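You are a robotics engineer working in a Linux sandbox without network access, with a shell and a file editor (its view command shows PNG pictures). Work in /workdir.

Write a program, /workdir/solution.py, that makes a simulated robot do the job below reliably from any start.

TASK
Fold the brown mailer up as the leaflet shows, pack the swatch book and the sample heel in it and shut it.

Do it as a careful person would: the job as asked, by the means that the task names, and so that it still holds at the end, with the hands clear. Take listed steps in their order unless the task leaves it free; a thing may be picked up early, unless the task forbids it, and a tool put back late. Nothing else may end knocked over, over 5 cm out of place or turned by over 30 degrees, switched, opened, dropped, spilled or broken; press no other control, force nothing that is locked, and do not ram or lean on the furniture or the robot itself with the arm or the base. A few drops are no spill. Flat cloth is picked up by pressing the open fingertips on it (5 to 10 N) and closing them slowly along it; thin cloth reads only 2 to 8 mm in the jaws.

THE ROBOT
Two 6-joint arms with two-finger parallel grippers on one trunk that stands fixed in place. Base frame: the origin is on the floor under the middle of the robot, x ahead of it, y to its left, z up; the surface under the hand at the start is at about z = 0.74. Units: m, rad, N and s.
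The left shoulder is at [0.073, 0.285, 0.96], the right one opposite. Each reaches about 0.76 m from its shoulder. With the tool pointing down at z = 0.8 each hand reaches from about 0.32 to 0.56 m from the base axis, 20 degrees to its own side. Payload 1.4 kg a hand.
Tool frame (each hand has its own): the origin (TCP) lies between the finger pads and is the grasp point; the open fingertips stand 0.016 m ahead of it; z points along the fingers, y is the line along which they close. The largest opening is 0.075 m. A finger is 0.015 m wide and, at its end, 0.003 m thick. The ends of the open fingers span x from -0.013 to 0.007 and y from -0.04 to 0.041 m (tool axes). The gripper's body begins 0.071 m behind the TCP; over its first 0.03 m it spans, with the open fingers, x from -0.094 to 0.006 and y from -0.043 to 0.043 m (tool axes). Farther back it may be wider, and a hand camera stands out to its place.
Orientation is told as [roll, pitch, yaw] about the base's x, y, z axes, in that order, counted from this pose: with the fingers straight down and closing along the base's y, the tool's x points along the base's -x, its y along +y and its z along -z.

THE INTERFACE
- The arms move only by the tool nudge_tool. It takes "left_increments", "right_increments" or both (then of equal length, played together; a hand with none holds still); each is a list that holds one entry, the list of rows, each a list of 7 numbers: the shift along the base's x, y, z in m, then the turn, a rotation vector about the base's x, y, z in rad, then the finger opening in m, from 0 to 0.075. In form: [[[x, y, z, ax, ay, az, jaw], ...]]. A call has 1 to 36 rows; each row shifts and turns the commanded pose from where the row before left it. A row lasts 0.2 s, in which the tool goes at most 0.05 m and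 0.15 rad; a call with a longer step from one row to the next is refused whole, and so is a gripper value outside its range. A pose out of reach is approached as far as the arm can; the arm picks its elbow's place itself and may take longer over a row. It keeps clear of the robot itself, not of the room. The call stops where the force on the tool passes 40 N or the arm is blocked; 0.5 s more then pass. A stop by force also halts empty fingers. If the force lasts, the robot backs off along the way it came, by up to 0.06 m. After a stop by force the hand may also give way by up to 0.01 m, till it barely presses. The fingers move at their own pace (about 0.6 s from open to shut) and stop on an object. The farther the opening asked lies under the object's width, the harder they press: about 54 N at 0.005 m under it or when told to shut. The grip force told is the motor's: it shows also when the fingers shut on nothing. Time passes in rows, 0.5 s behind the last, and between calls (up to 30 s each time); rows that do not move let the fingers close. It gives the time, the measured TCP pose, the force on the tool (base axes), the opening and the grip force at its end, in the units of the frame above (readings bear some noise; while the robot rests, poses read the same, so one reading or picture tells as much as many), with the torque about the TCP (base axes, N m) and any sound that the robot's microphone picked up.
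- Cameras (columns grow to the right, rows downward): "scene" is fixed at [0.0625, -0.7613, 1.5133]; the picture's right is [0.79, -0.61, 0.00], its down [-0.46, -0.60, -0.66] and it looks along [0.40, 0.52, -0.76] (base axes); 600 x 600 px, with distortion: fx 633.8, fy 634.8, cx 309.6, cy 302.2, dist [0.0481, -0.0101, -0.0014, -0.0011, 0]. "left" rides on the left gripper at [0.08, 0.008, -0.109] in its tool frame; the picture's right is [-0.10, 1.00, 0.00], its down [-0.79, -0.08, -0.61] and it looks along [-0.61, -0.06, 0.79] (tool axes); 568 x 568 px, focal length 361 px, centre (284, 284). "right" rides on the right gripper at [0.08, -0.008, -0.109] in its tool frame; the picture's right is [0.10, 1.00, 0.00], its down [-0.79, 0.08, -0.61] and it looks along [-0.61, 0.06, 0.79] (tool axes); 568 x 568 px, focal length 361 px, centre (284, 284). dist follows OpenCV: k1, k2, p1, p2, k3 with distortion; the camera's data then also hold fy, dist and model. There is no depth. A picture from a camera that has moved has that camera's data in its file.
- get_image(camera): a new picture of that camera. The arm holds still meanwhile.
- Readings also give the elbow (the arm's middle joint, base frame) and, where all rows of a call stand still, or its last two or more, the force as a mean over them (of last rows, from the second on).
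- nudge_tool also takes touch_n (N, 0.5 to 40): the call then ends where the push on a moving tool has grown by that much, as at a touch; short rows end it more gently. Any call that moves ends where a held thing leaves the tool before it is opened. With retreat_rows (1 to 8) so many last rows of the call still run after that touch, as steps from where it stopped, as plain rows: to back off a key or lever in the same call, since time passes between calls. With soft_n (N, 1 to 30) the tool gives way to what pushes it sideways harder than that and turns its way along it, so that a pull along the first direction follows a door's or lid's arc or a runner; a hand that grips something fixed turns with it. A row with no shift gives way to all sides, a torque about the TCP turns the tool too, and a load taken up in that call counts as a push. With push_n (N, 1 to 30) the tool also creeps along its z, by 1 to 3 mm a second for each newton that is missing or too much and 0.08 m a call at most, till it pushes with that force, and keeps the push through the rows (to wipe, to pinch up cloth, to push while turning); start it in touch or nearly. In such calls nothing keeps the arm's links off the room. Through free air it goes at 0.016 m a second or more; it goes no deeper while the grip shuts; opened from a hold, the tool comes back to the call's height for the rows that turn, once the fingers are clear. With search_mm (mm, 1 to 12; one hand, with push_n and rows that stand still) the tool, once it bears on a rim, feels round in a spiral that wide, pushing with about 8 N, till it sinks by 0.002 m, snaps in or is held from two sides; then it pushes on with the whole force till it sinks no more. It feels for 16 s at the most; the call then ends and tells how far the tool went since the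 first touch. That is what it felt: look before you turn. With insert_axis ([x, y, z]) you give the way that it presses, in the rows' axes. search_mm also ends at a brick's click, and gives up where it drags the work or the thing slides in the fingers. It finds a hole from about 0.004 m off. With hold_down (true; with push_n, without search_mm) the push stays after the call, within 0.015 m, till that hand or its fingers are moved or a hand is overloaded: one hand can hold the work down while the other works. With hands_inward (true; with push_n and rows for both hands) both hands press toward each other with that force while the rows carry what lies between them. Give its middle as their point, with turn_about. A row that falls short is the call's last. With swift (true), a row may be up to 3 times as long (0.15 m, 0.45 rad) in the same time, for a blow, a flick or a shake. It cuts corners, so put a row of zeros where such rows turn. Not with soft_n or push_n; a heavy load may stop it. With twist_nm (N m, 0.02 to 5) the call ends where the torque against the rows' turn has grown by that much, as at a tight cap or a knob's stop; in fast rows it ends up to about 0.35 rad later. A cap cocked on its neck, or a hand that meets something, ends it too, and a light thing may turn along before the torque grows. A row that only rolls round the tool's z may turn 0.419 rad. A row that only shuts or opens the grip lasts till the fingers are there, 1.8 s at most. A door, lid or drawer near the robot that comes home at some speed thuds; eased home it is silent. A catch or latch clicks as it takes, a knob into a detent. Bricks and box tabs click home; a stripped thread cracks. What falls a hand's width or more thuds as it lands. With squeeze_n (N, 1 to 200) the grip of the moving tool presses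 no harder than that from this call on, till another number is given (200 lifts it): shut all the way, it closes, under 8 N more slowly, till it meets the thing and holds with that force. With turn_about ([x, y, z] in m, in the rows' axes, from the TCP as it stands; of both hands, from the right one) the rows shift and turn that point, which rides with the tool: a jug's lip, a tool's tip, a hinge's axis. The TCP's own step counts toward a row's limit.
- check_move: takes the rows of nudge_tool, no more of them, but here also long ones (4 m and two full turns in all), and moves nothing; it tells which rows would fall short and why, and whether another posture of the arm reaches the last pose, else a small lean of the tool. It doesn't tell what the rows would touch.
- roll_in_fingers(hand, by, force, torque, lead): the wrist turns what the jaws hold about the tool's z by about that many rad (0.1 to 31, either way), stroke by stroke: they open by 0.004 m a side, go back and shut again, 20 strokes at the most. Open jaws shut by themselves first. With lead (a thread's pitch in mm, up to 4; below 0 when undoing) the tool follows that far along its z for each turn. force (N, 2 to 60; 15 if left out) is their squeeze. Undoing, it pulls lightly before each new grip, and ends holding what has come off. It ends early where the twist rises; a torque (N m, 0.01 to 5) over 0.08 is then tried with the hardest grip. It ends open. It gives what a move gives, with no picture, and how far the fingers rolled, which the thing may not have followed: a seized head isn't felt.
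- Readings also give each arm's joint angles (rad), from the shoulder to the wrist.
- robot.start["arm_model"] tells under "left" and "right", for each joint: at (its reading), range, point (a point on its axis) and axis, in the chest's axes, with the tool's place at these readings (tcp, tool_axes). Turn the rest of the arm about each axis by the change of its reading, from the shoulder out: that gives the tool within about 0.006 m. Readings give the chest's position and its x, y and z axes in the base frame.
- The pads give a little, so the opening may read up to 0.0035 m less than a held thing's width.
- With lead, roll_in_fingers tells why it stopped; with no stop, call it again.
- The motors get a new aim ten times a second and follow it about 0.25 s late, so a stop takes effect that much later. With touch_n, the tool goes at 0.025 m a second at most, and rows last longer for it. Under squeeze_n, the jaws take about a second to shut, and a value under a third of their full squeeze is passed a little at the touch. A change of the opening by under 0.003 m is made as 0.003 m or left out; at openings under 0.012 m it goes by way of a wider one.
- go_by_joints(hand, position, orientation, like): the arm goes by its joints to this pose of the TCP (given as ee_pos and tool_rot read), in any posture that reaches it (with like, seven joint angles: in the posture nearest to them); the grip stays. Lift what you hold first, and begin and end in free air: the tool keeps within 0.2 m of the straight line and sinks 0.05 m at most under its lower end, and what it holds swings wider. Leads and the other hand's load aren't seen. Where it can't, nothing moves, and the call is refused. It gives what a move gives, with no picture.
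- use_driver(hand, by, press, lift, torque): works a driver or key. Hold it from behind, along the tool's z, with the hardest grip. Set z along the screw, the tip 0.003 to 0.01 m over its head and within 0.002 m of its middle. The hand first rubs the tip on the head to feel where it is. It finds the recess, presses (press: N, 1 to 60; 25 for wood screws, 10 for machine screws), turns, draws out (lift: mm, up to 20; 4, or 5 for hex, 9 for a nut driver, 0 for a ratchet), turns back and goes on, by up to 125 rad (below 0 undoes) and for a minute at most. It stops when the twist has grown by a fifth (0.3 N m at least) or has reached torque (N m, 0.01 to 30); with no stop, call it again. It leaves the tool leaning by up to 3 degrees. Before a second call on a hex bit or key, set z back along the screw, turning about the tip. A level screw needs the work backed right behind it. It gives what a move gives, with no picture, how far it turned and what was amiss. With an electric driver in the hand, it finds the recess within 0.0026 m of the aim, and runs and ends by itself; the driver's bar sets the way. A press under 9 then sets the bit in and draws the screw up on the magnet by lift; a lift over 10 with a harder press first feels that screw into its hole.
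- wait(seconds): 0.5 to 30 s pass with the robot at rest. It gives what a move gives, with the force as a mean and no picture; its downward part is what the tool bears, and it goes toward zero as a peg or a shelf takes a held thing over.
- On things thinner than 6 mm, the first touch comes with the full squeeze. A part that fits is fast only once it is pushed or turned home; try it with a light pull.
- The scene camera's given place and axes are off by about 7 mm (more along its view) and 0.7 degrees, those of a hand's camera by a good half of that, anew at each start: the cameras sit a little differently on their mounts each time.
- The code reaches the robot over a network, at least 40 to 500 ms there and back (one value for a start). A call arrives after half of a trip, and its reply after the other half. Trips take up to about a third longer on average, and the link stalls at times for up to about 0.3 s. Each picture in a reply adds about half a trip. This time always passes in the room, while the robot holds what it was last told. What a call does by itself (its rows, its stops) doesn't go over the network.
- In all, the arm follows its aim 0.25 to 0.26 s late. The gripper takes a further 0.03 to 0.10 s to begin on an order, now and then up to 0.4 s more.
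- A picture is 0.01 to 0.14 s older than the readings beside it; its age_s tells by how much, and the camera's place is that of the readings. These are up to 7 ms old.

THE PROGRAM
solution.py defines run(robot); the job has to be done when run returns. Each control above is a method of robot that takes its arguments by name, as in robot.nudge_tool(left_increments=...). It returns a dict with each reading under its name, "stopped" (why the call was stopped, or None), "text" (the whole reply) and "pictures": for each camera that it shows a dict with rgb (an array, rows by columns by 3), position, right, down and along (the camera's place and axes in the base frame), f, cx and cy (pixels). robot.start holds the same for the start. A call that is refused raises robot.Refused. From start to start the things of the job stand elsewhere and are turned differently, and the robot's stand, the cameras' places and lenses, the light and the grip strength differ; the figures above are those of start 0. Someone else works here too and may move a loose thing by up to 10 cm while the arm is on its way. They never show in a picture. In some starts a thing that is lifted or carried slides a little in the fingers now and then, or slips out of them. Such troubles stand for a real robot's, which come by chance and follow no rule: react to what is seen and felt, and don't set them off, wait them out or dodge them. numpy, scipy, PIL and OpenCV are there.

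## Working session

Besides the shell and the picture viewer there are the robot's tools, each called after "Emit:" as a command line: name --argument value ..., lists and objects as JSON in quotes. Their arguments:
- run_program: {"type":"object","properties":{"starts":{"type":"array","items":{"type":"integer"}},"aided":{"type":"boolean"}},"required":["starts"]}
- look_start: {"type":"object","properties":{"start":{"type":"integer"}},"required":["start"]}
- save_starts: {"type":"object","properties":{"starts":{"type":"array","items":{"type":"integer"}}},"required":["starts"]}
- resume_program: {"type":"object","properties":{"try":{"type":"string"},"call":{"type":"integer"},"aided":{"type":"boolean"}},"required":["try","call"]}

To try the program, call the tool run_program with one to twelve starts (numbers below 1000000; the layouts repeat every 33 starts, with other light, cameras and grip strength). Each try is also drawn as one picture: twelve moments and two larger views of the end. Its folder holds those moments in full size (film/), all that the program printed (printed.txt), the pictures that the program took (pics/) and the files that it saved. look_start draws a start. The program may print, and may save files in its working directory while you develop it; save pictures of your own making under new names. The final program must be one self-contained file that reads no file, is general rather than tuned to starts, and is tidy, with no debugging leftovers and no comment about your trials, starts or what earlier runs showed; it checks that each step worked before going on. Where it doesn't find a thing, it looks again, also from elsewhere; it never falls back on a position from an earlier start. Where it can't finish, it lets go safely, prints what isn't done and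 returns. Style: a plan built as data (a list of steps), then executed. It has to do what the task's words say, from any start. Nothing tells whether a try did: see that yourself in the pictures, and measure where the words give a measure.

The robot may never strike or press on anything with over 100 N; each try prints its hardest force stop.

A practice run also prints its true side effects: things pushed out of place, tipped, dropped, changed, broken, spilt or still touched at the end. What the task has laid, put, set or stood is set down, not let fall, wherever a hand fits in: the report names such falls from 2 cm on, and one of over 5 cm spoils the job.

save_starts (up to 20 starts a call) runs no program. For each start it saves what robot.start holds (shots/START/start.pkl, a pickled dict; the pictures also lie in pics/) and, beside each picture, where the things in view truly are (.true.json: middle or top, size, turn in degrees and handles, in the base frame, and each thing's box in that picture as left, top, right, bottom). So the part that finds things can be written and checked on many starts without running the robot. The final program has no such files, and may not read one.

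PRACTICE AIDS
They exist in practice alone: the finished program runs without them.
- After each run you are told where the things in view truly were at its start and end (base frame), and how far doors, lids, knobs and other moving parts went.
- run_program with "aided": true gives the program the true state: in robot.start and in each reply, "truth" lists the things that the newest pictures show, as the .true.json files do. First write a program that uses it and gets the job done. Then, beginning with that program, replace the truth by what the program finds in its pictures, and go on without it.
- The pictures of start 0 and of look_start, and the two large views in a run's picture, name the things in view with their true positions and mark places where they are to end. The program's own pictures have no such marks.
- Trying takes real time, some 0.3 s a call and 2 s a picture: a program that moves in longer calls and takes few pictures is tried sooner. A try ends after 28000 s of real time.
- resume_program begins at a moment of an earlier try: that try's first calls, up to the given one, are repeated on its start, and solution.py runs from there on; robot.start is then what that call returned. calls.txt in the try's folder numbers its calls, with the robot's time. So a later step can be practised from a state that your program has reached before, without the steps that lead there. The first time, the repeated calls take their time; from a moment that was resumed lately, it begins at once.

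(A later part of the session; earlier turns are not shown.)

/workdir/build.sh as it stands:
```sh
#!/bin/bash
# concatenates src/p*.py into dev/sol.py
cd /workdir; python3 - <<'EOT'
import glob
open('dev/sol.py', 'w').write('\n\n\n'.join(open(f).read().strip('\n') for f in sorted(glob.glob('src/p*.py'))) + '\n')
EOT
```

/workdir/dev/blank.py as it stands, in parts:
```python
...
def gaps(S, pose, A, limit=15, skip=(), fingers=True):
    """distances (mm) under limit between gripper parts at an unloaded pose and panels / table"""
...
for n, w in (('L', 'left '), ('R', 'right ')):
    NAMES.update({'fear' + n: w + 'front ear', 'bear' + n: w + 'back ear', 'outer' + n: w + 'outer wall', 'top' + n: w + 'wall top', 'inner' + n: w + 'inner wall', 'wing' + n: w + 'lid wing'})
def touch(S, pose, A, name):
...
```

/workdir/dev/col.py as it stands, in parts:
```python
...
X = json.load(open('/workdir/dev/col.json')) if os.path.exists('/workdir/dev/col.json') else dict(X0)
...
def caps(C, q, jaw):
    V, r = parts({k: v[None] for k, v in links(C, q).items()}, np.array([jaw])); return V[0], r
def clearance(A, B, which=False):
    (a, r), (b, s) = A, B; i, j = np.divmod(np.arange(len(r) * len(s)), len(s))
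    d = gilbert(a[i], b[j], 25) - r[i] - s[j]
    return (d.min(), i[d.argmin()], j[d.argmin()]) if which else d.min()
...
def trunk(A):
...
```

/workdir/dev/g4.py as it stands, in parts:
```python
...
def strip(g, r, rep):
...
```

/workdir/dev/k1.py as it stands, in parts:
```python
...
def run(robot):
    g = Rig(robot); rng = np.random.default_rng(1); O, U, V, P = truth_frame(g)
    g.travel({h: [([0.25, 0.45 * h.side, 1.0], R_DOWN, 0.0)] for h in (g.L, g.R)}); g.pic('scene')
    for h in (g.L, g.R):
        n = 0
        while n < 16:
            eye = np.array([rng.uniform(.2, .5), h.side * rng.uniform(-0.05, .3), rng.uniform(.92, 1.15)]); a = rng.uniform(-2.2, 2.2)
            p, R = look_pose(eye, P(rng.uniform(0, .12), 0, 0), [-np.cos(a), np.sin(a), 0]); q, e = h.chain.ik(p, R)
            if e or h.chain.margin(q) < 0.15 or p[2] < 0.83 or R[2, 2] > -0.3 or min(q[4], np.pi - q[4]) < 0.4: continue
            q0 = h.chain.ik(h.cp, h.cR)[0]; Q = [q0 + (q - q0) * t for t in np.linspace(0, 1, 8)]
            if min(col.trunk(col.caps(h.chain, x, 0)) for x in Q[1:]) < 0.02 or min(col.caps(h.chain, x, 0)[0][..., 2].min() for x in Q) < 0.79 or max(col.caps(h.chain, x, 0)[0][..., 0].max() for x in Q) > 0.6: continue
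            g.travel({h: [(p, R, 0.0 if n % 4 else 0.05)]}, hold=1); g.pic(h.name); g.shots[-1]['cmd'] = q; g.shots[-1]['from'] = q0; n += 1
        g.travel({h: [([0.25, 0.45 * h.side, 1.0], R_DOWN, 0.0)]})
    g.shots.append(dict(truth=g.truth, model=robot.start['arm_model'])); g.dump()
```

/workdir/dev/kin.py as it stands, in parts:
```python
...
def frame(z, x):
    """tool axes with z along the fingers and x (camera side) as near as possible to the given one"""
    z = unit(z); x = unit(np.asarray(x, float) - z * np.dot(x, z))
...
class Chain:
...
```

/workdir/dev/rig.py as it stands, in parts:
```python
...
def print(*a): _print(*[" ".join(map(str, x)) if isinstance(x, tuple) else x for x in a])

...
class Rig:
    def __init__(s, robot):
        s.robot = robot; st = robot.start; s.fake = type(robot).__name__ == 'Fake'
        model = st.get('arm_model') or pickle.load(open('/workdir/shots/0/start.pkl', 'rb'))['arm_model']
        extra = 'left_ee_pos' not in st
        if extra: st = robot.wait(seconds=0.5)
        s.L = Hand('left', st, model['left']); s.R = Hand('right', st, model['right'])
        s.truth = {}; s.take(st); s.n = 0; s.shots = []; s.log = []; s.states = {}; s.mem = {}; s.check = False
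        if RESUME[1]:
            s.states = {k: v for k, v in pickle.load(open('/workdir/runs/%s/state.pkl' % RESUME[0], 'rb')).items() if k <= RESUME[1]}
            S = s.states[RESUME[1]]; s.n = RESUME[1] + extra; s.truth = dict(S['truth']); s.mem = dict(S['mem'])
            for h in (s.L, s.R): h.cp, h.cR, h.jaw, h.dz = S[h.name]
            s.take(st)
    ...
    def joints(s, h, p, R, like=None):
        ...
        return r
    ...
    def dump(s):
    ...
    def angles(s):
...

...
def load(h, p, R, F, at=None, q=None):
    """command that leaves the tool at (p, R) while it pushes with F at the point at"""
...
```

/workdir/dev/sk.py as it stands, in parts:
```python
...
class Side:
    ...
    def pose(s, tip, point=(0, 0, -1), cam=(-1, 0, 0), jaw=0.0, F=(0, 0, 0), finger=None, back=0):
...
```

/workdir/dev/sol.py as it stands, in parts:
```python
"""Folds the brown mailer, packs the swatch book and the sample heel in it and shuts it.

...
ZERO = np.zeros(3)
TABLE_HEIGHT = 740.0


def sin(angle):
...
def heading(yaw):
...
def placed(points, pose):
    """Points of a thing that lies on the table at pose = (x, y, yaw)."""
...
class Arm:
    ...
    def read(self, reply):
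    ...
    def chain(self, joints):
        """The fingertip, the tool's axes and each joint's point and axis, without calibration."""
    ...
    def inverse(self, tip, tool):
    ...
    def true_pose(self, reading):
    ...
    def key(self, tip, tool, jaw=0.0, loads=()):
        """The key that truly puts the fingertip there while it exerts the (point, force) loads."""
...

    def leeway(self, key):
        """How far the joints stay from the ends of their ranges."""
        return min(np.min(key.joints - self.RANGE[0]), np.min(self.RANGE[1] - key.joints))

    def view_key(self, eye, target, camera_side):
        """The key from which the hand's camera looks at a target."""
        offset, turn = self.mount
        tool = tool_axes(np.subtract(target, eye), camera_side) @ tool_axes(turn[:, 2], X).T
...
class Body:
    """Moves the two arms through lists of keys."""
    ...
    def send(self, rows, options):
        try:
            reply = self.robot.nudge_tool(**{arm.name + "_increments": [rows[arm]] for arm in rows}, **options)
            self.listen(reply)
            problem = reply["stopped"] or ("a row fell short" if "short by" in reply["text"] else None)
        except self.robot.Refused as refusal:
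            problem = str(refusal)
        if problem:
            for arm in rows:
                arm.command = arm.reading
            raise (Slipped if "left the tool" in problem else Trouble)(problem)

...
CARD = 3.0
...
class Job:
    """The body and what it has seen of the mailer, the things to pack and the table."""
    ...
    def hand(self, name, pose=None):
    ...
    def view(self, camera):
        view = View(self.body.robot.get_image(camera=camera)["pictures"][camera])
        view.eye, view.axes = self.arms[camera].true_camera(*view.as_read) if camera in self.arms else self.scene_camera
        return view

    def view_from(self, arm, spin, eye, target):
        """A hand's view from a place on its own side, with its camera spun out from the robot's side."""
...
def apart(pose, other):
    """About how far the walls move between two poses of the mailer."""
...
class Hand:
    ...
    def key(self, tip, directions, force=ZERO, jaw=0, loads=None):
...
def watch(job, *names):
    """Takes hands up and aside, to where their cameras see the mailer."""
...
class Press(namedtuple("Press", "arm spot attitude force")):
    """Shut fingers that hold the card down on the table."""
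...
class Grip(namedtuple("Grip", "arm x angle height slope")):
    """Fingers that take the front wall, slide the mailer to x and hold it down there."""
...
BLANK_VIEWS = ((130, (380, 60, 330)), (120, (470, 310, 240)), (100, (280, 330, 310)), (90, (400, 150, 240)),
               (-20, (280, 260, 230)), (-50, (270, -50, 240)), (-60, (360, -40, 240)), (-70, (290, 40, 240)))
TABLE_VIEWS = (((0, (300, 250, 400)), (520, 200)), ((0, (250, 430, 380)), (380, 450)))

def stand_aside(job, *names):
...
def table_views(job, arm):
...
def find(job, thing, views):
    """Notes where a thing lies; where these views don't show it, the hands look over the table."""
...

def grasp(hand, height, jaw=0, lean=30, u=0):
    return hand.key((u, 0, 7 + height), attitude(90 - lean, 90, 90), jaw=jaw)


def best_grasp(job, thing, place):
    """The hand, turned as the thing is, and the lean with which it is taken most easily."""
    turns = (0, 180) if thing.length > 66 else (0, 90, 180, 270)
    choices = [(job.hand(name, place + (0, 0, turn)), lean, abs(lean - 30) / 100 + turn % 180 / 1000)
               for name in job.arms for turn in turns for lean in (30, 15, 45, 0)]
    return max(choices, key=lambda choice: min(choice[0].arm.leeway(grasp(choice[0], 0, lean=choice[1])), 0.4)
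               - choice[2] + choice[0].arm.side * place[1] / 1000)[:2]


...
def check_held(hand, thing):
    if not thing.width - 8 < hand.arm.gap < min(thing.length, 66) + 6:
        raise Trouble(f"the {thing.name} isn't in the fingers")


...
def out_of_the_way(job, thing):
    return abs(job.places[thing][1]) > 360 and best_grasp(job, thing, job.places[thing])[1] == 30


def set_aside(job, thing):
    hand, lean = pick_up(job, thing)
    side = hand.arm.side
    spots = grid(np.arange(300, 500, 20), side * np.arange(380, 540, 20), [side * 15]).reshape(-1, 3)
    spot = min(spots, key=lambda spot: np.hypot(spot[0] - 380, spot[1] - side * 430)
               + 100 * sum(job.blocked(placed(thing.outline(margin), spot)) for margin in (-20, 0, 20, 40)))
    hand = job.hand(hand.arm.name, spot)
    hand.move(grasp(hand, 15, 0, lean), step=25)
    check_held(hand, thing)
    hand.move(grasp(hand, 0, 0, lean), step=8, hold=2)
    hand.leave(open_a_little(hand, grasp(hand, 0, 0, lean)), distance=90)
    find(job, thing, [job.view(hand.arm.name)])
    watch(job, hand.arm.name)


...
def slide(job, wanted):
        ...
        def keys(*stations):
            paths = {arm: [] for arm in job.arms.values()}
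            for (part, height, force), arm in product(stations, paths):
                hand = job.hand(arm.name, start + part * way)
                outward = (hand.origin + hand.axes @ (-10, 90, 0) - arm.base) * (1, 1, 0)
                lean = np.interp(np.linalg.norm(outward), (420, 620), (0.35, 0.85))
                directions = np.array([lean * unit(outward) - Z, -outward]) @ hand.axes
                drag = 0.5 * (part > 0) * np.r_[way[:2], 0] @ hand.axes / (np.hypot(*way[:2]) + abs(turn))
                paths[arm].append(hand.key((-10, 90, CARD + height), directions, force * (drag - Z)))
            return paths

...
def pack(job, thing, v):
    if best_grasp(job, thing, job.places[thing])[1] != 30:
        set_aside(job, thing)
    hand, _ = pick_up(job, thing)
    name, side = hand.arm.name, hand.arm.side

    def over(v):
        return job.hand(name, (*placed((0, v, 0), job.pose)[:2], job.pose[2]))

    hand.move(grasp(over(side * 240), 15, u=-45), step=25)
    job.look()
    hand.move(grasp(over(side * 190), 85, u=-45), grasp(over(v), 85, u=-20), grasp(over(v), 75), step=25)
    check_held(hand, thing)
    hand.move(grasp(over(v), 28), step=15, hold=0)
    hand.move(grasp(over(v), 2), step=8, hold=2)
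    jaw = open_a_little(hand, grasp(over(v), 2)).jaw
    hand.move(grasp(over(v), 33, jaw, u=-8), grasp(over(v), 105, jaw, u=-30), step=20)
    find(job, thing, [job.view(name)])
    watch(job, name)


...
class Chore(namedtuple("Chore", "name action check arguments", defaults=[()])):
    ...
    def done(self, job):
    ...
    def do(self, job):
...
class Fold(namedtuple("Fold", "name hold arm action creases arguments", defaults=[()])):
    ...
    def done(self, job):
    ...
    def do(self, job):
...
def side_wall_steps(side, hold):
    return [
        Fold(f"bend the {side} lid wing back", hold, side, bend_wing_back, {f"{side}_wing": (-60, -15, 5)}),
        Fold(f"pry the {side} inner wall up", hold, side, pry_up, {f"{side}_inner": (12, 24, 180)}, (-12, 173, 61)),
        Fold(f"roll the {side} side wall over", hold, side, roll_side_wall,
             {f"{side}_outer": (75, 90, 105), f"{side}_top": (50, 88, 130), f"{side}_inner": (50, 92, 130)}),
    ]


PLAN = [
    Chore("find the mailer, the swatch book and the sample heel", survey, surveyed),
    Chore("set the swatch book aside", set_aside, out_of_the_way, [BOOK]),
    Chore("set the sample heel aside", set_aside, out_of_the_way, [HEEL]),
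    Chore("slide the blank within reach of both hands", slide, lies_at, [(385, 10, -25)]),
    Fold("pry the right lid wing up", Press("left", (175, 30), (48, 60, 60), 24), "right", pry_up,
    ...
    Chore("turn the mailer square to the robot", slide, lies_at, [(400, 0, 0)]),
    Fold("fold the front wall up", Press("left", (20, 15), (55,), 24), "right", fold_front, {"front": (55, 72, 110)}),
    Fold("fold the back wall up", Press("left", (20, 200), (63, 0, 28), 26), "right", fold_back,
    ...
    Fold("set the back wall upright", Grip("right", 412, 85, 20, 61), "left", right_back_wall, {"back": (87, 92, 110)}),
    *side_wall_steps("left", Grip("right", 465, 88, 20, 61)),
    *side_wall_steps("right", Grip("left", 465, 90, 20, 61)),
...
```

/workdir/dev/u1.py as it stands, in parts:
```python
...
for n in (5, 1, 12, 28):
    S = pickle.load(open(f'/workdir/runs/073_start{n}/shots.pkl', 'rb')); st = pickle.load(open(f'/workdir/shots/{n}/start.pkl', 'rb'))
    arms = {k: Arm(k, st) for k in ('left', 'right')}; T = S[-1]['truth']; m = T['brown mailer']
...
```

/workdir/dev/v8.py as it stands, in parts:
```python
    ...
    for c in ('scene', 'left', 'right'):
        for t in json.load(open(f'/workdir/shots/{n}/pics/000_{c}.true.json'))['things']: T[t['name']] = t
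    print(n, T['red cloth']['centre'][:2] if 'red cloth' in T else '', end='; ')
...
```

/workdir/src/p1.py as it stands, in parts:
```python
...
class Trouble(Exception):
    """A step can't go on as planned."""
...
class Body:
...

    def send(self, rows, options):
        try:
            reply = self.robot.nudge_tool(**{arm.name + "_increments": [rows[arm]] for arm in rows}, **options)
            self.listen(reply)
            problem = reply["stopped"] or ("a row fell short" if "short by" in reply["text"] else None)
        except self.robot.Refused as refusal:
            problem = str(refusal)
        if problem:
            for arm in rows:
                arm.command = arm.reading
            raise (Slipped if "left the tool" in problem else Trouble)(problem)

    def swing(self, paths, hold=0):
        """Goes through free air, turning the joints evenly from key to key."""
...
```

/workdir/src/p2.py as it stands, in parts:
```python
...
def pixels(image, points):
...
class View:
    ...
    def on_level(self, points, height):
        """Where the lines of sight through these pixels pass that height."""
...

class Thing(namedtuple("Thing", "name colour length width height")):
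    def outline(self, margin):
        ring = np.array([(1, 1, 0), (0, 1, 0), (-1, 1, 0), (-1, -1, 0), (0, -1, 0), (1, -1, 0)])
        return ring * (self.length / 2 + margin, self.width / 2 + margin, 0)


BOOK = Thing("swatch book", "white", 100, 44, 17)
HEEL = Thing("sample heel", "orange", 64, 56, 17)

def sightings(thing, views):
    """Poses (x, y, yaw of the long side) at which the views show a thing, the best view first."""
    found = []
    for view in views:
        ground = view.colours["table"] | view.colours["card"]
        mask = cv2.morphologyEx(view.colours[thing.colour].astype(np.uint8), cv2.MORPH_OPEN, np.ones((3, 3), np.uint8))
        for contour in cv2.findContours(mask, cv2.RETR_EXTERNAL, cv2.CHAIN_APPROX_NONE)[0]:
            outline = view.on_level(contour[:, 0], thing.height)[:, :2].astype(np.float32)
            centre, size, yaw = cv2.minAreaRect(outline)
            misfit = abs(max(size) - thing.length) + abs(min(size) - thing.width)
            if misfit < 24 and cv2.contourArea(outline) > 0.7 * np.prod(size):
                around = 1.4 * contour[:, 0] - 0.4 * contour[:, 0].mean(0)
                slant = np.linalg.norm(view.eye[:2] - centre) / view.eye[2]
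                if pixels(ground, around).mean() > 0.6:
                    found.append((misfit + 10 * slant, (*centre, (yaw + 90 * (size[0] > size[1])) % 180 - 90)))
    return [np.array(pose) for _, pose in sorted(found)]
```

```bash
cd /workdir && python3 - <<'EOF'
s = open('/workdir/src/p2.py').read()
s = s.replace('''class Thing(namedtuple("Thing", "name colour length width height")):
''', '''class Thing(namedtuple("Thing", "name length width colour levels")):
    """A thing to pack; it has its colour between two levels."""

''')
s = s.replace('''BOOK = Thing("swatch book", "white", 100, 44, 17)
HEEL = Thing("sample heel", "orange", 64, 56, 17)''', '''BOOK = Thing("swatch book", 100, 44, "white", (16, 18))
HEEL = Thing("sample heel", 64, 56, "orange", (1, 18))''')
s = s.replace('''            outline = view.on_level(contour[:, 0], thing.height)[:, :2].astype(np.float32)
            centre, size, yaw = cv2.minAreaRect(outline)
            misfit = abs(max(size) - thing.length) + abs(min(size) - thing.width)
            if misfit < 24 and cv2.contourArea(outline) > 0.7 * np.prod(size):
                around = 1.4 * contour[:, 0] - 0.4 * contour[:, 0].mean(0)
                slant = np.linalg.norm(view.eye[:2] - centre) / view.eye[2]
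                if pixels(ground, around).mean() > 0.6:
                    found.append((misfit + 10 * slant, (*centre, (yaw + 90 * (size[0] > size[1])) % 180 - 90)))
''', '''            hull = cv2.convexHull(contour)[:, 0]
            area, outline = cv2.intersectConvexConvex(
                *[view.on_level(hull, level)[:, :2].astype(np.float32) for level in thing.levels])
            if area < 1000 or cv2.contourArea(contour) < 0.8 * cv2.contourArea(hull):
                continue
            centre, size, yaw = cv2.minAreaRect(outline)
            misfit = abs(max(size) - thing.length) + abs(min(size) - thing.width)
            if misfit < 18 and pixels(ground, 1.4 * contour[:, 0] - 0.4 * hull.mean(0)).mean() > 0.5:
                slant = np.linalg.norm(view.eye[:2] - centre) / view.eye[2]
                found.append((misfit + 5 * slant, (*centre, (yaw + 90 * (size[0] > size[1])) % 180 - 90)))
''')
open('/workdir/src/p2.py', 'w').write(s)
s = open('/workdir/src/p6.py').read()
s = s.replace('''    find(job, thing, [job.view(name)])
    watch(job, name)
''', '''    find(job, thing, [job.view_from(hand.arm, 90, (job.pose[0] - 70, 160, 350), placed(ZERO, job.pose))])
    watch(job, name)
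''')
open('/workdir/src/p6.py', 'w').write(s)
EOF
cat > dev/dry.py <<'EOF'
"""dry run of the real program: python3 dry.py START [first last]"""
import sys, pickle, json, inspect
import numpy as np, sol, col, blank, kin
from sol import *
np.set_printoptions(precision=2, suppress=True, linewidth=180)
n = int(sys.argv[1]); lo, hi = (int(x) for x in (sys.argv[2:4] or (0, 99)))
st = pickle.load(open(f'/workdir/shots/{n}/start.pkl', 'rb')); T = {}
for c in ('scene', 'left', 'right'):
    for t in json.load(open(f'/workdir/shots/{n}/pics/000_{c}.true.json'))['things']: T[t['name']] = t
CH = {k: kin.Chain(st['arm_model'][k], np.array([0, 0, .96])) for k in ('left', 'right')}
class Fake:
    start = st
    class Refused(Exception): pass
job = Job(Fake()); body = job.body; ON = [True]
def send(s, rows, options):
    for a in rows: a.reading = a.command; a.gap = a.jaw or 50
Body.send = send; Body.wait = lambda s, t: None
def look(s, expected=()): s.angles.update(expected); s.pose = s.holder.pose if isinstance(s.hold, Grip) else s.pose; return 0
Job.look = look; Job.view = lambda s, c: None
def fsurvey(job):
    m = T['brown mailer']; job.pose = np.array([*np.multiply(m['centre'][:2], 1000), m['yaw'] + 90]); job.free[:] = True
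    stand_aside(job, *job.arms); watch(job, *job.arms); stand_aside(job, 'right')
    for name, arm in job.arms.items():
        [job.view_from(arm, *view, placed((60, 0, 0), job.pose)) for view in BLANK_VIEWS]; table_views(job, arm); stand_aside(job, name)
    watch(job, *job.arms)
    for th in (BOOK, HEEL): job.places[th] = np.array([*np.multiply(T[th.name]['centre'][:2], 1000), (T[th.name]['yaw'] + 90) % 180 - 90])
def ffind(job, thing, views):
    if inspect.stack()[1].function != 'pick_up': job.places[thing] = np.array(LAST[0])
LAST = [None]; _open = open_a_little
def fopen(hand, key):
    tip, tool, _ = hand.arm.chain(key.joints); LAST[0] = (*tip[:2], np.degrees(np.arctan2(-tool[1, 0], -tool[0, 0]))); return _open(hand, key)
sol.open_a_little = fopen; sol.find = ffind
SHORT = {v.replace(' wall', '').replace('lid wing', 'wing').replace('tuck ', '').replace(' ', '_'): k for k, v in blank.NAMES.items()}
def tcp(arm, q): tip, tool, _ = arm.chain(q); return (tip - 16 * tool[:, 2]) / 1000 + (0, 0, .74), tool
_move = Body.move
def move(s, paths, step=12, hold=1, **o):
    out = {}; worst = 1; tr = 1; N = max(map(len, paths.values())); s.heard = 'click'
    cur = {a: (a.inverse(*a.command), getattr(a, 'nom', a.inverse(*a.command))) for a in s.arms.values()}
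    for i in range(N if ON[0] else 0):
        for part in ((1,) if step > 40 else (.5, 1)):
            C = []
            for a in s.arms.values():
                q, qn, jaw = *cur[a], a.jaw
                if a in paths:
                    k = paths[a][min(i, len(paths[a]) - 1)]; q, qn, jaw = q + part * (k.joints + k.push - q), qn + part * (k.joints - qn), k.jaw
                    if part == 1: cur[a] = q, qn
                    m = np.minimum(q - a.RANGE[0], a.RANGE[1] - q); m[4] -= .2; m[2] = min(m[2], qn[2] - .4)
                    if m.min() < 0: key = f'{a.name[0]} J{m.argmin() + 1}'; out[key] = min(out.get(key, 0), round(float(m.min()), 2))
                    if job.pose is not None:
                        class S: O = np.array([*job.pose[:2] / 1000, .74]); M = heading(job.pose[2]) * (1, a.side, 1); h = type('H', (), dict(side=a.side, chain=CH[a.name]))
                        for nm, d in blank.gaps(S, (*tcp(a, qn), jaw / 1000), {SHORT[k]: v for k, v in job.angles.items() if k in SHORT}, 10, fingers=step > 40).items(): key = a.name[0] + ' ' + nm; out[key] = min(d, out.get(key, 99))
                C.append(col.caps(CH[a.name], CH[a.name].ik(*tcp(a, q))[0], jaw / 1000)); tr = min(tr, col.trunk(C[-1]))
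            worst = min(worst, col.clearance(*C))
    for a in paths: a.nom = paths[a][-1].joints
    if worst < .02: out['ARMS'] = round(worst * 1000)
    if tr < .01: out['TRUNK'] = round(tr * 1000)
    if out:
        f = [f for f in inspect.stack()[1:] if f.function not in ('move', 'swing', 'enter', 'leave')][0]
        print('   ', f.function, f.lineno, 'swing' * (step > 40), ' '.join(f'{k}={v}' for k, v in out.items()))
    _move(s, paths, step, hold, **o)
Body.move = move
PLAN[0] = PLAN[0]._replace(action=fsurvey)
for i, step in enumerate(PLAN[:hi + 1]):
    ON[0] = i >= lo
    if ON[0]: print(i, step.name)
    if not step.done(job) or isinstance(step, Fold): step.do(job)
    if 'nearer' in step.name: job.pose = job.holder.pose
EOF
./build.sh; cd dev; python3 u1.py | grep "^s"; time python3 dry.py 5
```

```text
swatch book [0.324, 0.266, 0.748] 124.0 [315.45 265.39 -56.2 ] [312.61 263.64 -56.08] [313.51 263.32 -55.69] [313.2  261.93 -56.13] 0.01612114906311035
sample heel [0.369, -0.461, 0.748] 30.0 [ 362.59 -454.67   30.72] 0.009965896606445312
swatch book [0.37, 0.207, 0.748] 177.0 [361.6  208.06  -3.55] [359.84 209.44  -3.17] [360.76 208.71  -3.4 ] [360.97 208.14  -3.54] 0.015388250350952148
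sample heel [0.433, -0.519, 0.748] -16.0 [ 427.36 -515.98  -17.  ] 0.008498191833496094
swatch book [0.452, 0.189, 0.748] -80.0 [445.14 190.66 -80.35] [450.59 186.29 -80.23] [450.11 184.65 -80.4 ] [449.19 180.98 -79.66] 0.016057729721069336
sample heel [0.429, -0.513, 0.748] 5.0 [ 427.96 -510.86    1.13] [ 424.59 -506.97    3.04] 0.00760197639465332
swatch book [0.4, 0.186, 0.748] 125.0 [400.15 183.48 -55.25] [395.83 197.74 -54.53] [399.79 182.81 -55.16] [399.85 180.89 -55.28] 0.01680302619934082
sample heel [0.348, -0.503, 0.748] -12.0 [ 345.21 -508.9   -11.9 ] [ 345.74 -504.88  -11.1 ] 0.00782918930053711
0 find the mailer, the swatch book and the sample heel
    view_from 581 swing l J4=-0.17
    view_from 581 swing l J4=-0.06
    view_from 581 swing r J4=-0.17
    view_from 581 swing r J4=-0.06
1 set the swatch book aside
    pick_up 848 swing TRUNK=0
    pick_up 854  TRUNK=0
    pick_up 855  TRUNK=0
    pick_up 856  TRUNK=0
    pick_up 857  TRUNK=0
    set_aside 884  TRUNK=-1
    set_aside 886  TRUNK=0
    open_a_little 869  TRUNK=1
    set_aside 887  TRUNK=-1
    watch 686 swing TRUNK=-1
2 set the sample heel aside
3 slide the blank within reach of both hands
    slide 927 swing ARMS=0
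    slide 928  ARMS=0 TRUNK=3
    slide 929  ARMS=0 TRUNK=2
    slide 930  ARMS=0 TRUNK=4
    watch 686 swing ARMS=0
4 pry the right lid wing up
    pry_up 951  ARMS=12
    pry_up 952  ARMS=14
5 break the creases of the front and back walls
6 turn the mailer square to the robot
    slide 927 swing ARMS=0 TRUNK=6
    slide 928  ARMS=0 TRUNK=1
    slide 929  ARMS=0 TRUNK=2
    slide 930  ARMS=0 TRUNK=7
    watch 686 swing ARMS=0
7 fold the front wall up
    take 713  l body:back=5 l body:lid=5 l body:bearL=7 l body:wingL=2
    fold_front 982 swing TRUNK=10
    fold_front 983  TRUNK=10
8 fold the back wall up
    release 717  l body:back=5 l body:lid=5 l body:bearL=7 l body:wingL=2
    fold_back 1002  r body:wingR=6 TRUNK=9
9 turn the right front ear in
    take 731  TRUNK=4
    take 732  TRUNK=9
    fold_ear 1026  r body:wingR=2 TRUNK=3
    fold_ear 1028  r body:wingR=3 TRUNK=4
10 turn the right back ear in
    fold_ear 1026  r body:wingR=4 r cam:front=9
    fold_ear 1028  r body:wingR=9 TRUNK=9
    watch 686 swing TRUNK=9
11 turn the left front ear in
    fold_ear 1021  TRUNK=5
    fold_ear 1026  TRUNK=3
    fold_ear 1028  TRUNK=4
12 turn the left back ear in
    fold_ear 1026  l cam:front=9
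    fold_ear 1028  TRUNK=9
    watch 686 swing TRUNK=9
13 set the back wall upright
    right_back_wall 1038  l body:wingL=-1
    right_back_wall 1039  l body:wingL=-1
14 bend the left lid wing back
    take 734  r j5:lid=-1 r j5:flap=-1
    take 735  r j5:lid=-1 r j5:flap=-1
15 pry the left inner wall up
16 roll the left side wall over
    roll_side_wall 1077  ARMS=18
    roll_side_wall 1077  ARMS=11
    roll_side_wall 1079  ARMS=11
    roll_side_wall 1080  ARMS=15
    roll_side_wall 1081  l body:fearL=6
    roll_side_wall 1082  l body:fearL=10 ARMS=11
17 bend the right lid wing back
18 pry the right inner wall up
19 roll the right side wall over
    roll_side_wall 1077  ARMS=16
    roll_side_wall 1077  ARMS=10
    roll_side_wall 1079  ARMS=9
    roll_side_wall 1080  ARMS=14
    roll_side_wall 1081  r body:fearR=6
    roll_side_wall 1082  r body:fearR=10 ARMS=10
20 pack the sample heel
    pack 1099  TRUNK=-1
    pack 1101  TRUNK=10
21 pack the swatch book
    pick_up 848 swing TRUNK=-1
    pick_up 854  TRUNK=-1
    pick_up 855  TRUNK=0
    pick_up 856  TRUNK=1
    pick_up 857  TRUNK=0
    pack 1099  TRUNK=3
    pack 1101  TRUNK=10
22 fold the tuck flap
23 fold the right lid wing
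    fold_wing 1140  r body:wingR=7
24 fold the left lid wing
    release 739  l j5:flap=8
    release 740  l j5:flap=8
    take 734  r j5:flap=8
    take 735  r j5:flap=8
    fold_wing 1140  l body:wingL=7
25 draw the mailer nearer
    release 739  r j5:flap=8
    release 740  r j5:flap=8
26 tuck the wings and the flap in
    take 1164  l body:back=8 l body:lid=9 l body:bearL=8 l body:outerL=5 l body:topL=8 l body:innerL=9 l body:wingL=8
27 press the lid shut
    release 1168  l body:back=8 l body:lid=8 l body:bearL=8 l body:outerL=5 l body:topL=8 l body:innerL=9 l body:wingL=8
real	0m15.886s
user	0m16.010s
sys	0m0.040s
```

```bash
cd /workdir && cat > dev/ed.py <<'EOF'
import glob
def sub(old, new, count=1):
    hits = [f for f in sorted(glob.glob('/workdir/src/p*.py')) if old in open(f).read()]
    total = sum(open(f).read().count(old) for f in hits)
    assert total and (count is None or total == count), (total, old[:80])
    for f in hits: s = open(f).read(); open(f, 'w').write(s.replace(old, new))
def fn(name, text):
    """replaces a top-level function or class"""
    import ast
    for f in sorted(glob.glob('/workdir/src/p*.py')):
        s = open(f).read(); L = s.split('\n'); body = ast.parse(s).body
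        for part in name.split('.'):
            node = next((n for n in body if getattr(n, 'name', None) == part or isinstance(n, ast.Assign) and getattr(n.targets[0], 'id', None) == part), None)
            body = getattr(node, 'body', [])
        if node: L[node.lineno - 1:node.end_lineno + (0 if text else 2 - ('.' in name))] = text.strip('\n').split('\n') if text else []; open(f, 'w').write('\n'.join(L)); return
    raise KeyError(name)
EOF
cd dev && python3 - <<'EOF'
from ed import *
fn('Arm.leeway', '''
    def leeway(self, key):
        """How far the joints stay from the ends of their ranges; the camera's gap to the trunk counts alike."""
        tip, tool, _ = self.chain(key.joints)
        gap = (tip + tool @ self.mount[0])[0] - TRUNK_FRONT - 40
        return min(np.min(key.joints - self.RANGE[0]), np.min(self.RANGE[1] - key.joints), gap / 40)
''')
sub("TABLE_HEIGHT = 740.0\n", "TABLE_HEIGHT = 740.0\nTRUNK_FRONT = 204.0\n")
fn('TABLE_VIEWS', 'TABLE_VIEWS = (((0, (320, 200, 330)), (600, 150)), ((0, (240, 420, 310)), (440, 460)))')
sub("(-10, 90, 0)", "(0, 115, 0)"); sub("(-10, 90, CARD", "(0, 115, CARD")
sub("np.arange(300, 500, 20), side * np.arange(380, 540, 20), [side * 15]", "np.arange(390, 520, 20), side * np.arange(380, 540, 20), [side * 20]")
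sub("spot[0] - 380", "spot[0] - 410")
sub("Press(\"left\", (20, 15)", "Press(\"left\", (15, 15)")
sub('Grip("right", 465, 88,', 'Grip("right", 465, 87,')
EOF
cat > devrun.py <<'EOF'
"""runs dev/sol.py with truth logging, state pickling and resume"""
import sys, pickle, inspect, time, traceback, glob
import numpy as np, cv2, sol
from sol import *
np.set_printoptions(precision=1, suppress=True, linewidth=200)
OPT = dict(resume=None, first=0, last=99, patch=None)
def short(n): return ''.join(w[0] for w in n.split('_')) if '_' in n else n
class Proxy:
    def __init__(s, robot):
        s.r, s.Refused, s.n, s.T, s.fresh = robot, robot.Refused, 0, {}, set(); s.start = s.take(dict(robot.start)); s.pics = []; s.clock = 0
    def take(s, r):
        L = r.pop('truth', None) or []; s.clock = r.get('clock', getattr(s, 'clock', 0))
        N = {t['name'].replace('brown mailer ', '').replace('lid wing', 'wing').replace('tuck ', '').replace('wall top', 'top').replace(' wall', '').replace(' ', '_'): t for t in L}
        s.T.update(N); s.fresh = set(N); return r
    def __getattr__(s, name):
        def call(**k):
            s.n += 1; r = s.take(dict(getattr(s.r, name)(**k)))
            if name == 'get_image': s.pics.append(k['camera'])
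            if r.get('stopped') or 'short by' in r['text']: log('  STOP', r.get('stopped'), *[str(v)[-160:] for kk, v in r.items() if kk != 'text' and 'short by' in str(v)], show=True)
            if r.get('heard'): log('  HEARD', r['heard'])
            return r
        return call
    def angles(s): return {k: t['now'] for k, t in s.T.items() if 'now' in t}
    def pose(s):
        m = s.T.get('brown_mailer'); return np.array([m['centre'][0] * 1000, m['centre'][1] * 1000, (m['yaw'] + 270) % 360 - 180]) if m else np.zeros(3)
LOG = None
def log(*a, show=False):
    t = ' '.join(map(str, a)); LOG.write(t + '\n'); LOG.flush()
    if show: print(t[:170])
I = lambda v: ','.join('%d' % round(x) for x in v)
def run(robot):
    global LOG
    LOG = open('log.txt', 'w'); P = Proxy(robot); states = {}; seen = {}; looks = []
    if OPT['patch']: __import__(OPT['patch'])
    if OPT['resume']:
        states = pickle.load(open(glob.glob('/workdir/runs/%s*/state.pkl' % OPT['resume'])[0], 'rb')); name = OPT.get('state') or sol.PLAN[OPT['first']].name
        P.n, P.T, data = states[name]; job = pickle.loads(data); job.body.robot = P; states = {k: v for k, v in states.items() if v[0] <= P.n}
    else: job = Job(P)
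    def changes():
        out = []
        for k, v in P.angles().items():
            if abs(v - seen.get(k, 0)) > 1.5: out.append('%s=%.0f' % (short(k), v)); seen[k] = v
        if apart(P.pose(), seen.get('pose', ZERO)) > 2.5: seen['pose'] = P.pose(); out.append('@' + I(P.pose()))
        for k in ('swatch_book', 'sample_heel'):
            c = np.r_[np.multiply(P.T[k]['centre'], 1000), P.T[k]['yaw'], P.T[k].get('tilt', 0)] if k in P.T else np.zeros(5)
            if np.abs(c - seen.get(k, 0)).max() > 2.5: seen[k] = c; out.append(k[-4:] + '=' + I(c))
        t = P.T.get('brown_mailer', {}).get('tilt', 0)
        return ' '.join(out) + (' TILT%d' % t if t > 1 else '')
    def where(): f = [f for f in inspect.stack(0)[2:] if f.function not in ('move', 'swing', 'enter', 'leave')][0]; return '%s:%d' % (f.function, f.lineno - f.frame.f_code.co_firstlineno)
    _move, _wait, _look, _carry, _views, _let = Body.move, Body.wait, Job.look, sol.carry_out, Job.views, sol.let_go
    def move(s, paths, **o):
        try: _move(s, paths, **o)
        finally:
            t = ''
            for a, keys in paths.items():
                if job.pose is not None and o.get('step', 0) < 40:
                    h = job.hand(a.name); want = (a.true_pose(a.chain(keys[-1].joints)[:2])[0] - h.origin) @ h.axes
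                    t += ' %s[%s e%s g%.1f]' % (a.name[0], I(h.tip()), I(h.tip() - want), a.gap)
            c = changes()
            if c or t: log(' #%d %s%s %s' % (P.n, where(), t, c))
    def wait(s, t): _wait(s, t); log(' #%d wait %s %s' % (P.n, t, changes()))
    def views(s): V = _views(s); looks.append(dict(n=P.n, pose=s.pose, angles=dict(s.angles), cams=[(c, v.eye, v.axes) for c, v in zip(P.pics[-len(V):], V)], pic=len(P.pics), truth=(P.pose(), P.angles()))); return V
    def look(s, expected=()):
        try: return _look(s, expected)
        finally:
            A = P.angles(); looks[-1].update(expected=dict(expected), fit=(s.pose, dict(s.angles)))
            log(' #%d LOOK%d %s' % (P.n, len(looks) - 1, 'd' + I(s.pose - P.pose())), ' '.join('%s=%.0f(%.0f)' % (short(k), v, A.get(k, 0)) for k, v in s.angles.items() if k in expected or abs(v - A.get(k, 0)) > 5), changes())
    def let_go(job): log('  TROUBLE', sys.exc_info()[1], show=True); _let(job)
    def carry(step, job):
        i = sol.PLAN.index(step); job.body.robot = None; states[step.name] = (P.n, dict(P.T), pickle.dumps(job)); job.body.robot = P
        pickle.dump(states, open('state.pkl', 'wb')); pickle.dump(looks, open('looks.pkl', 'wb'))
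        if i > OPT['last']: raise SystemExit
        log('== %d %s (#%d, %.0f s)' % (i, step.name, P.n, P.clock)); return _carry(step, job)
    Body.move, Body.wait, Job.look, Job.views, sol.let_go = move, wait, look, views, let_go
    try:
        for i, step in list(enumerate(sol.PLAN))[OPT['first']:]:
            problem = carry(step, job)
            if problem: log('FAILED', i, step.name, problem, show=True); _let(job); break
        else: log('DONE', show=True)
    except SystemExit: pass
    except Exception: log(traceback.format_exc()); print(traceback.format_exc()[-500:])
    pickle.dump(looks, open('looks.pkl', 'wb')); log('END #%d' % P.n, ' '.join('%s=%.0f' % (short(k), v) for k, v in sorted(P.angles().items()) if abs(v) > 2), show=True)
EOF
cat > ../go.sh <<'EOF'
#!/bin/bash
# go.sh LAST [TRY FIRST [PATCH]]: stub solution.py that runs the real program with logging
cd /workdir; ./build.sh
cat > solution.py <<EOT
import sys; sys.path.insert(0, '/workdir/dev')
import devrun; devrun.OPT.update(last=int('$1'), resume='$2', first=int('0$3'), patch='$4')
run = devrun.run
EOT
[ -n "$2" ] && cd dev && python3 -c "
import pickle, glob, sol
f = glob.glob('/workdir/runs/$2*/state.pkl')[0]; print(f.split('/')[-2], 'call', pickle.load(open(f, 'rb'))[sol.PLAN[int('$3')].name][0])"
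true
EOF
chmod +x ../go.sh; ../go.sh 6; python3 dry.py 5 0 6
```

```text
0 find the mailer, the swatch book and the sample heel
1 set the swatch book aside
    pick_up 851 swing TRUNK=0
    pick_up 857  TRUNK=0
    pick_up 858  TRUNK=0
    pick_up 859  TRUNK=0
    pick_up 860  TRUNK=0
    set_aside 887  TRUNK=-1
    set_aside 889  TRUNK=4
    open_a_little 872  TRUNK=6
    set_aside 890  TRUNK=-1
    watch 689 swing TRUNK=-1
2 set the sample heel aside
3 slide the blank within reach of both hands
    slide 930 swing ARMS=13
    slide 931  ARMS=14 TRUNK=5
    slide 932  ARMS=13 TRUNK=1
    slide 933  ARMS=10 TRUNK=3
    watch 689 swing TRUNK=7
4 pry the right lid wing up
    pry_up 954  ARMS=12
    pry_up 955  ARMS=14
5 break the creases of the front and back walls
6 turn the mailer square to the robot
    slide 930 swing ARMS=7 TRUNK=5
    slide 931  ARMS=8 TRUNK=0
    slide 932  ARMS=7 TRUNK=1
    slide 933  ARMS=6 TRUNK=5
    watch 689 swing TRUNK=10
```

```bash
cd /workdir/dev && python3 -c "
import col; print({k: round(v,3) for k,v in col.X.items()})"; python3 - <<'EOF'
import json, numpy as np
for n in range(33):
    T = {}
    for c in ('scene', 'left', 'right'):
        for t in json.load(open(f'/workdir/shots/{n}/pics/000_{c}.true.json'))['things']: T[t['name']] = t
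    print(n, *['%d,%d,%d' % (T[k]['centre'][0] * 1000, T[k]['centre'][1] * 1000, (T[k]['yaw'] + 90) % 180 - 90 if k[0] == 's' else T[k]['yaw'] + 90) if k in T else '-' for k in ('brown mailer', 'swatch book', 'sample heel')], end=' | ' if n % 2 == 0 else '\n')
EOF
```

```text
{'tipx': -0.071, 'tipy': 0.044, 'bx': -0.102, 'by': 0.046, 'bz': -0.037, 'cx': 0.071, 'fz': -0.065, 'fr': -0.0, 'ox0': -0.124, 'ox1': 0.012, 'oy': 0.086, 'oz0': -0.039, 'oz1': -0.101, 'orad': 0.0, 'mr': 0.0, 'mz': -0.15, 'camx': 0.177, 'camz': -0.129, 'camr': 0.001, 'sr': 0.0, 'j5a': 0.13, 'j5b': -0.087, 'j5r': 0.001, 'j5z': -0.177, 'wy': -0.0, 'wr': 0.011, 'eo': 0.095, 'fo': 0.019, 'far': 0.015, 'lr': 0.001, 'uar': 0.04, 'tx': 0.204, 'tz': 0.936, 'tz0': 0.789}
0 330,-109,6 415,182,-70 379,-516,25 | 1 374,-162,10 370,207,-3 433,-519,-16
2 347,-77,22 409,190,-15 323,-499,23 | 3 474,-89,-50 393,251,42 450,-433,-14
4 454,-177,36 528,163,-80 469,-510,-14 | 5 395,-87,2 324,266,-56 369,-461,30
6 482,-99,-27 365,239,-22 418,-460,-4 | 7 437,-184,-8 385,150,1 412,-530,-20
8 318,-123,1 394,267,-61 375,-467,-10 | 9 409,-107,-32 386,213,4 424,-457,-2
10 451,-124,37 407,247,-86 388,-466,-10 | 11 355,-85,6 464,266,65 395,-447,-8
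12 440,-153,-26 452,189,-80 429,-513,5 | 13 369,-129,-4 388,209,-84 416,-458,-6
14 399,0,40 244,287,-24 654,-276,49 | 15 361,-134,-1 451,187,-58 441,-491,27
16 443,-180,-1 476,216,-71 379,-487,-2 | 17 339,-62,11 428,222,-55 391,-459,-23
18 321,-91,16 328,269,4 285,-443,-5 | 19 401,-176,15 409,170,-61 443,-542,12
20 456,-14,-76 465,207,3 422,-449,-11 | 21 474,-170,89 416,236,35 412,-467,-31
22 313,-87,-3 416,223,-33 395,-458,-21 | 23 294,-25,12 347,318,-33 297,-390,-9
24 406,-52,15 421,248,-48 419,-439,22 | 25 437,-134,44 361,195,-44 364,-488,17
26 405,-121,-13 377,263,20 409,-469,-8 | 27 452,-101,-28 364,273,1 444,-441,-8
28 335,-163,25 400,186,-55 348,-503,-12 | 29 445,-153,-9 375,181,44 379,-516,-6
30 359,-229,-32 412,152,-39 351,-558,10 | 31 447,-149,-31 454,182,-8 445,-501,-12
32 375,-167,17 433,157,5 411,-491,-3 | 
```

```bash
cd /workdir/dev && python3 - <<'EOF'
from ed import *
fn('Arm.leeway', '''
    def leeway(self, key):
        """How far the joints stay from the ends of their ranges."""
        return min(np.min(key.joints - self.RANGE[0]), np.min(self.RANGE[1] - key.joints))
''')
sub("TRUNK_FRONT = 204.0\n", "")
sub('''    def send(self, rows, options):''', '''    def allows(self, arm, key):
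        """Whether an arm would get to a key while it keeps clear of the robot."""
        shift, turn, _ = self.leg(copy(arm), key)
        row = np.r_[shift / 1000, turn, key.jaw / 1000].tolist()
        return arm.leeway(key) > 0.1 and "every row" in self.robot.check_move(**{arm.name + "_increments": [[row]]})["text"]

    def send(self, rows, options):''')
fn('best_grasp', '''
def best_grasp(job, thing, leans):
    """The hand, turned as the thing is, and the first of these leans with which it can be taken."""
    place = job.places[thing]
    turns = (0, 180) if thing.length > WIDEST_GRASP else (0, 90, 180, 270)
    hands = [job.hand("left" if place[1] > 0 else "right", place + (0, 0, turn)) for turn in turns]
    hands.sort(key=lambda hand: abs(hand.arm.inverse(*hand.arm.chain(grasp(hand, 0).joints)[:2])[5]))
    for lean, hand in product(leans, hands):
        if all(job.body.allows(hand.arm, grasp(hand, height, 75, lean, -10)) for height in (0, 80)):
            return hand, lean
    return None
'''.replace("hand.arm.inverse(*hand.arm.chain(grasp(hand, 0).joints)[:2])[5]", "grasp(hand, 0).joints[5]"))
sub("min(thing.length, 66) + 6", "min(thing.length + 6, WIDEST_GRASP + 4)")
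sub("def grasp(hand", "WIDEST_GRASP = 66\n\n\ndef grasp(hand")
fn('pick_up', '''
def pick_up(job, thing, leans):
    """Takes a thing by its sides and lifts it a little; gives the hand and its lean."""
    for _ in range(4):
        watch(job, *job.arms)
        place, choice = job.places[thing], best_grasp(job, thing, leans)
        if not choice:
            raise Trouble(f"the {thing.name} is out of reach")
        hand, lean = choice
        hand.swing(grasp(hand, 80, 75, lean))
        hand.move(grasp(hand, 45, 75, lean), step=20)
        find(job, thing, [job.view(hand.arm.name)])
        shift = job.places[thing] - place
        if np.hypot(*shift[:2]) < 20 and not hand.arm.watching:
            hand = job.hand(hand.arm.name, hand.pose + (*shift[:2], (shift[2] + 45) % 90 - 45))
            hand.move(grasp(hand, 25, 75, lean), grasp(hand, 0, 75, lean))
            hand.move(grasp(hand, 0, 0, lean), hold=4, squeeze_n=25)
            hand.move(grasp(hand, 15, 0, lean))
            check_held(hand, thing)
            return hand, lean
    raise Trouble(f"the {thing.name} doesn't stay where it is")
''')
sub(" and best_grasp(job, thing, job.places[thing])[1] == 30", "")
sub("hand, lean = pick_up(job, thing)", "hand, lean = pick_up(job, thing, (15, 0, 30, 45, -15))")
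sub("if best_grasp(job, thing, job.places[thing])[1] != 30:", "if not best_grasp(job, thing, [30]):")
sub("hand, _ = pick_up(job, thing)", "hand, _ = pick_up(job, thing, [30])")
EOF
sed -i 's/^Body.send = send;/Body.allows = lambda s, a, k: a.leeway(k) > .1; Body.send = send;/' dry.py; cd ..; ./go.sh 6
```

```text
(no output)
```

Emit:
run_program --starts '[5]' --aided true

```text
start 5: the program ran to its end; ended at 370 s after 192 calls; force stops 0; side effects: none; picture: runs/074_start5/film.png
truly, at the start (base frame, m): brown mailer middle [0.395, -0.087, 0.741], turned -88.0 degrees; swatch book middle [0.324, 0.266, 0.748], turned 124.0 degrees; brown mailer inside top [0.399, -0.087, 0.743], turned -88.0 degrees; sample heel middle [0.369, -0.461, 0.748], turned 30.0 degrees; brown mailer left front ear middle [0.297, 0.039, 0.741], turned to -0.0 degrees (shut 90.0, open 0.0); brown mailer left wall top middle [0.39, 0.083, 0.741], turned to 0.0 degrees (shut 90.0, open 0.0); brown mailer left outer wall middle [0.391, 0.048, 0.741], turned to 0.0 degrees (shut 90.0, open 0.0); brown mailer left inner wall middle [0.389, 0.117, 0.741], turned to 0.0 degrees (shut 90.0, open 0.0); brown mailer right front ear middle [0.305, -0.218, 0.741], turned to -0.0 degrees (shut 90.0, open 0.0); brown mailer left back ear middle [0.485, 0.045, 0.741], turned to 0.0 degrees (shut 90.0, open 0.0); brown mailer right outer wall middle [0.4, -0.222, 0.741], turned to 0.0 degrees (shut 90.0, open 0.0); brown mailer right wall top middle [0.401, -0.257, 0.741], turned to 0.0 degrees (shut 90.0, open 0.0); brown mailer right inner wall middle [0.402, -0.291, 0.741], turned to 0.0 degrees (shut 90.0, open 0.0); brown mailer front wall middle [0.3, -0.09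, 0.741], turned to 0.0 degrees (shut 90.0, open 0.0); brown mailer right back ear middle [0.494, -0.212, 0.741], turned to 0.0 degrees (shut 90.0, open 0.0); brown mailer back wall middle [0.491, -0.084, 0.741], turned to -0.0 degrees (shut 90.0, open 0.0)
truly, at the end (base frame, m): brown mailer middle [0.411, 0.004, 0.742], turned -100.0 degrees; swatch book middle [0.423, 0.376, 0.748], turned -161.0 degrees; brown mailer inside top [0.415, 0.003, 0.743], turned -100.0 degrees; sample heel middle [0.369, -0.461, 0.748], turned 30.0 degrees; brown mailer right inner wall middle [0.376, -0.197, 0.742], turned to 0.0 degrees (shut 90.0, open 0.0); brown mailer left inner wall middle [0.445, 0.205, 0.743], turned to 1.0 degrees (shut 90.0, open 0.0); brown mailer right wall top middle [0.382, -0.163, 0.742], turned to 0.1 degrees (shut 90.0, open 0.0); brown mailer left wall top middle [0.439, 0.172, 0.742], turned to 1.0 degrees (shut 90.0, open 0.0); brown mailer right lid wing middle [0.559, -0.137, 0.811], turned to 17.4 degrees (shut 90.0, open 0.0); brown mailer left front ear middle [0.342, 0.146, 0.753], turned to 1.1 degrees (shut 90.0, open 0.0); brown mailer right back ear middle [0.478, -0.138, 0.757], turned to 0.0 degrees (shut 90.0, open 0.0); brown mailer right outer wall middle [0.388, -0.129, 0.742], turned to 0.0 degrees (shut 90.0, open 0.0); brown mailer left outer wall middle [0.433, 0.137, 0.741], turned to -0.0 degrees (shut 90.0, open 0.0); brown mailer right front ear middle [0.298, -0.107, 0.753], turned to -0.0 degrees (shut 90.0, open 0.0); brown mailer left back ear middle [0.521, 0.116, 0.756], turned to -1.3 degrees (shut 90.0, open 0.0); brown mailer left lid wing middle [0.602, 0.089, 0.804], turned to -1.4 degrees (shut 90.0, open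 0.0)
truly, parts that move: brown mailer left front ear turns from 90 (shut) to 0 (open) degrees: -0 at the start, -0 to 5.1 on the way, 1.1 at the end; brown mailer left wall top turns from 90 (shut) to 0 (open) degrees: 0 at the start, 0 to 1.3 on the way, 1 at the end; brown mailer left outer wall turns from 90 (shut) to 0 (open) degrees: 0 at the start, 0 to 6.8 on the way, -0 at the end; brown mailer left inner wall turns from 90 (shut) to 0 (open) degrees: 0 at the start, 0 to 1.3 on the way, 1 at the end; brown mailer right front ear turns from 90 (shut) to 0 (open) degrees: -0 at the start, -1 to -0 on the way, -0 at the end; brown mailer left back ear turns from 90 (shut) to 0 (open) degrees: 0 at the start, -3.6 to 5.4 on the way, -1.3 at the end; brown mailer right outer wall turns from 90 (shut) to 0 (open) degrees: 0 at the start, 0 to 2.1 on the way, 0 at the end; brown mailer right wall top turns from 90 (shut) to 0 (open) degrees: 0 at the start, 0 to 0.1 on the way, 0.1 at the end
END #192 back=30 front=22 rw=17
```

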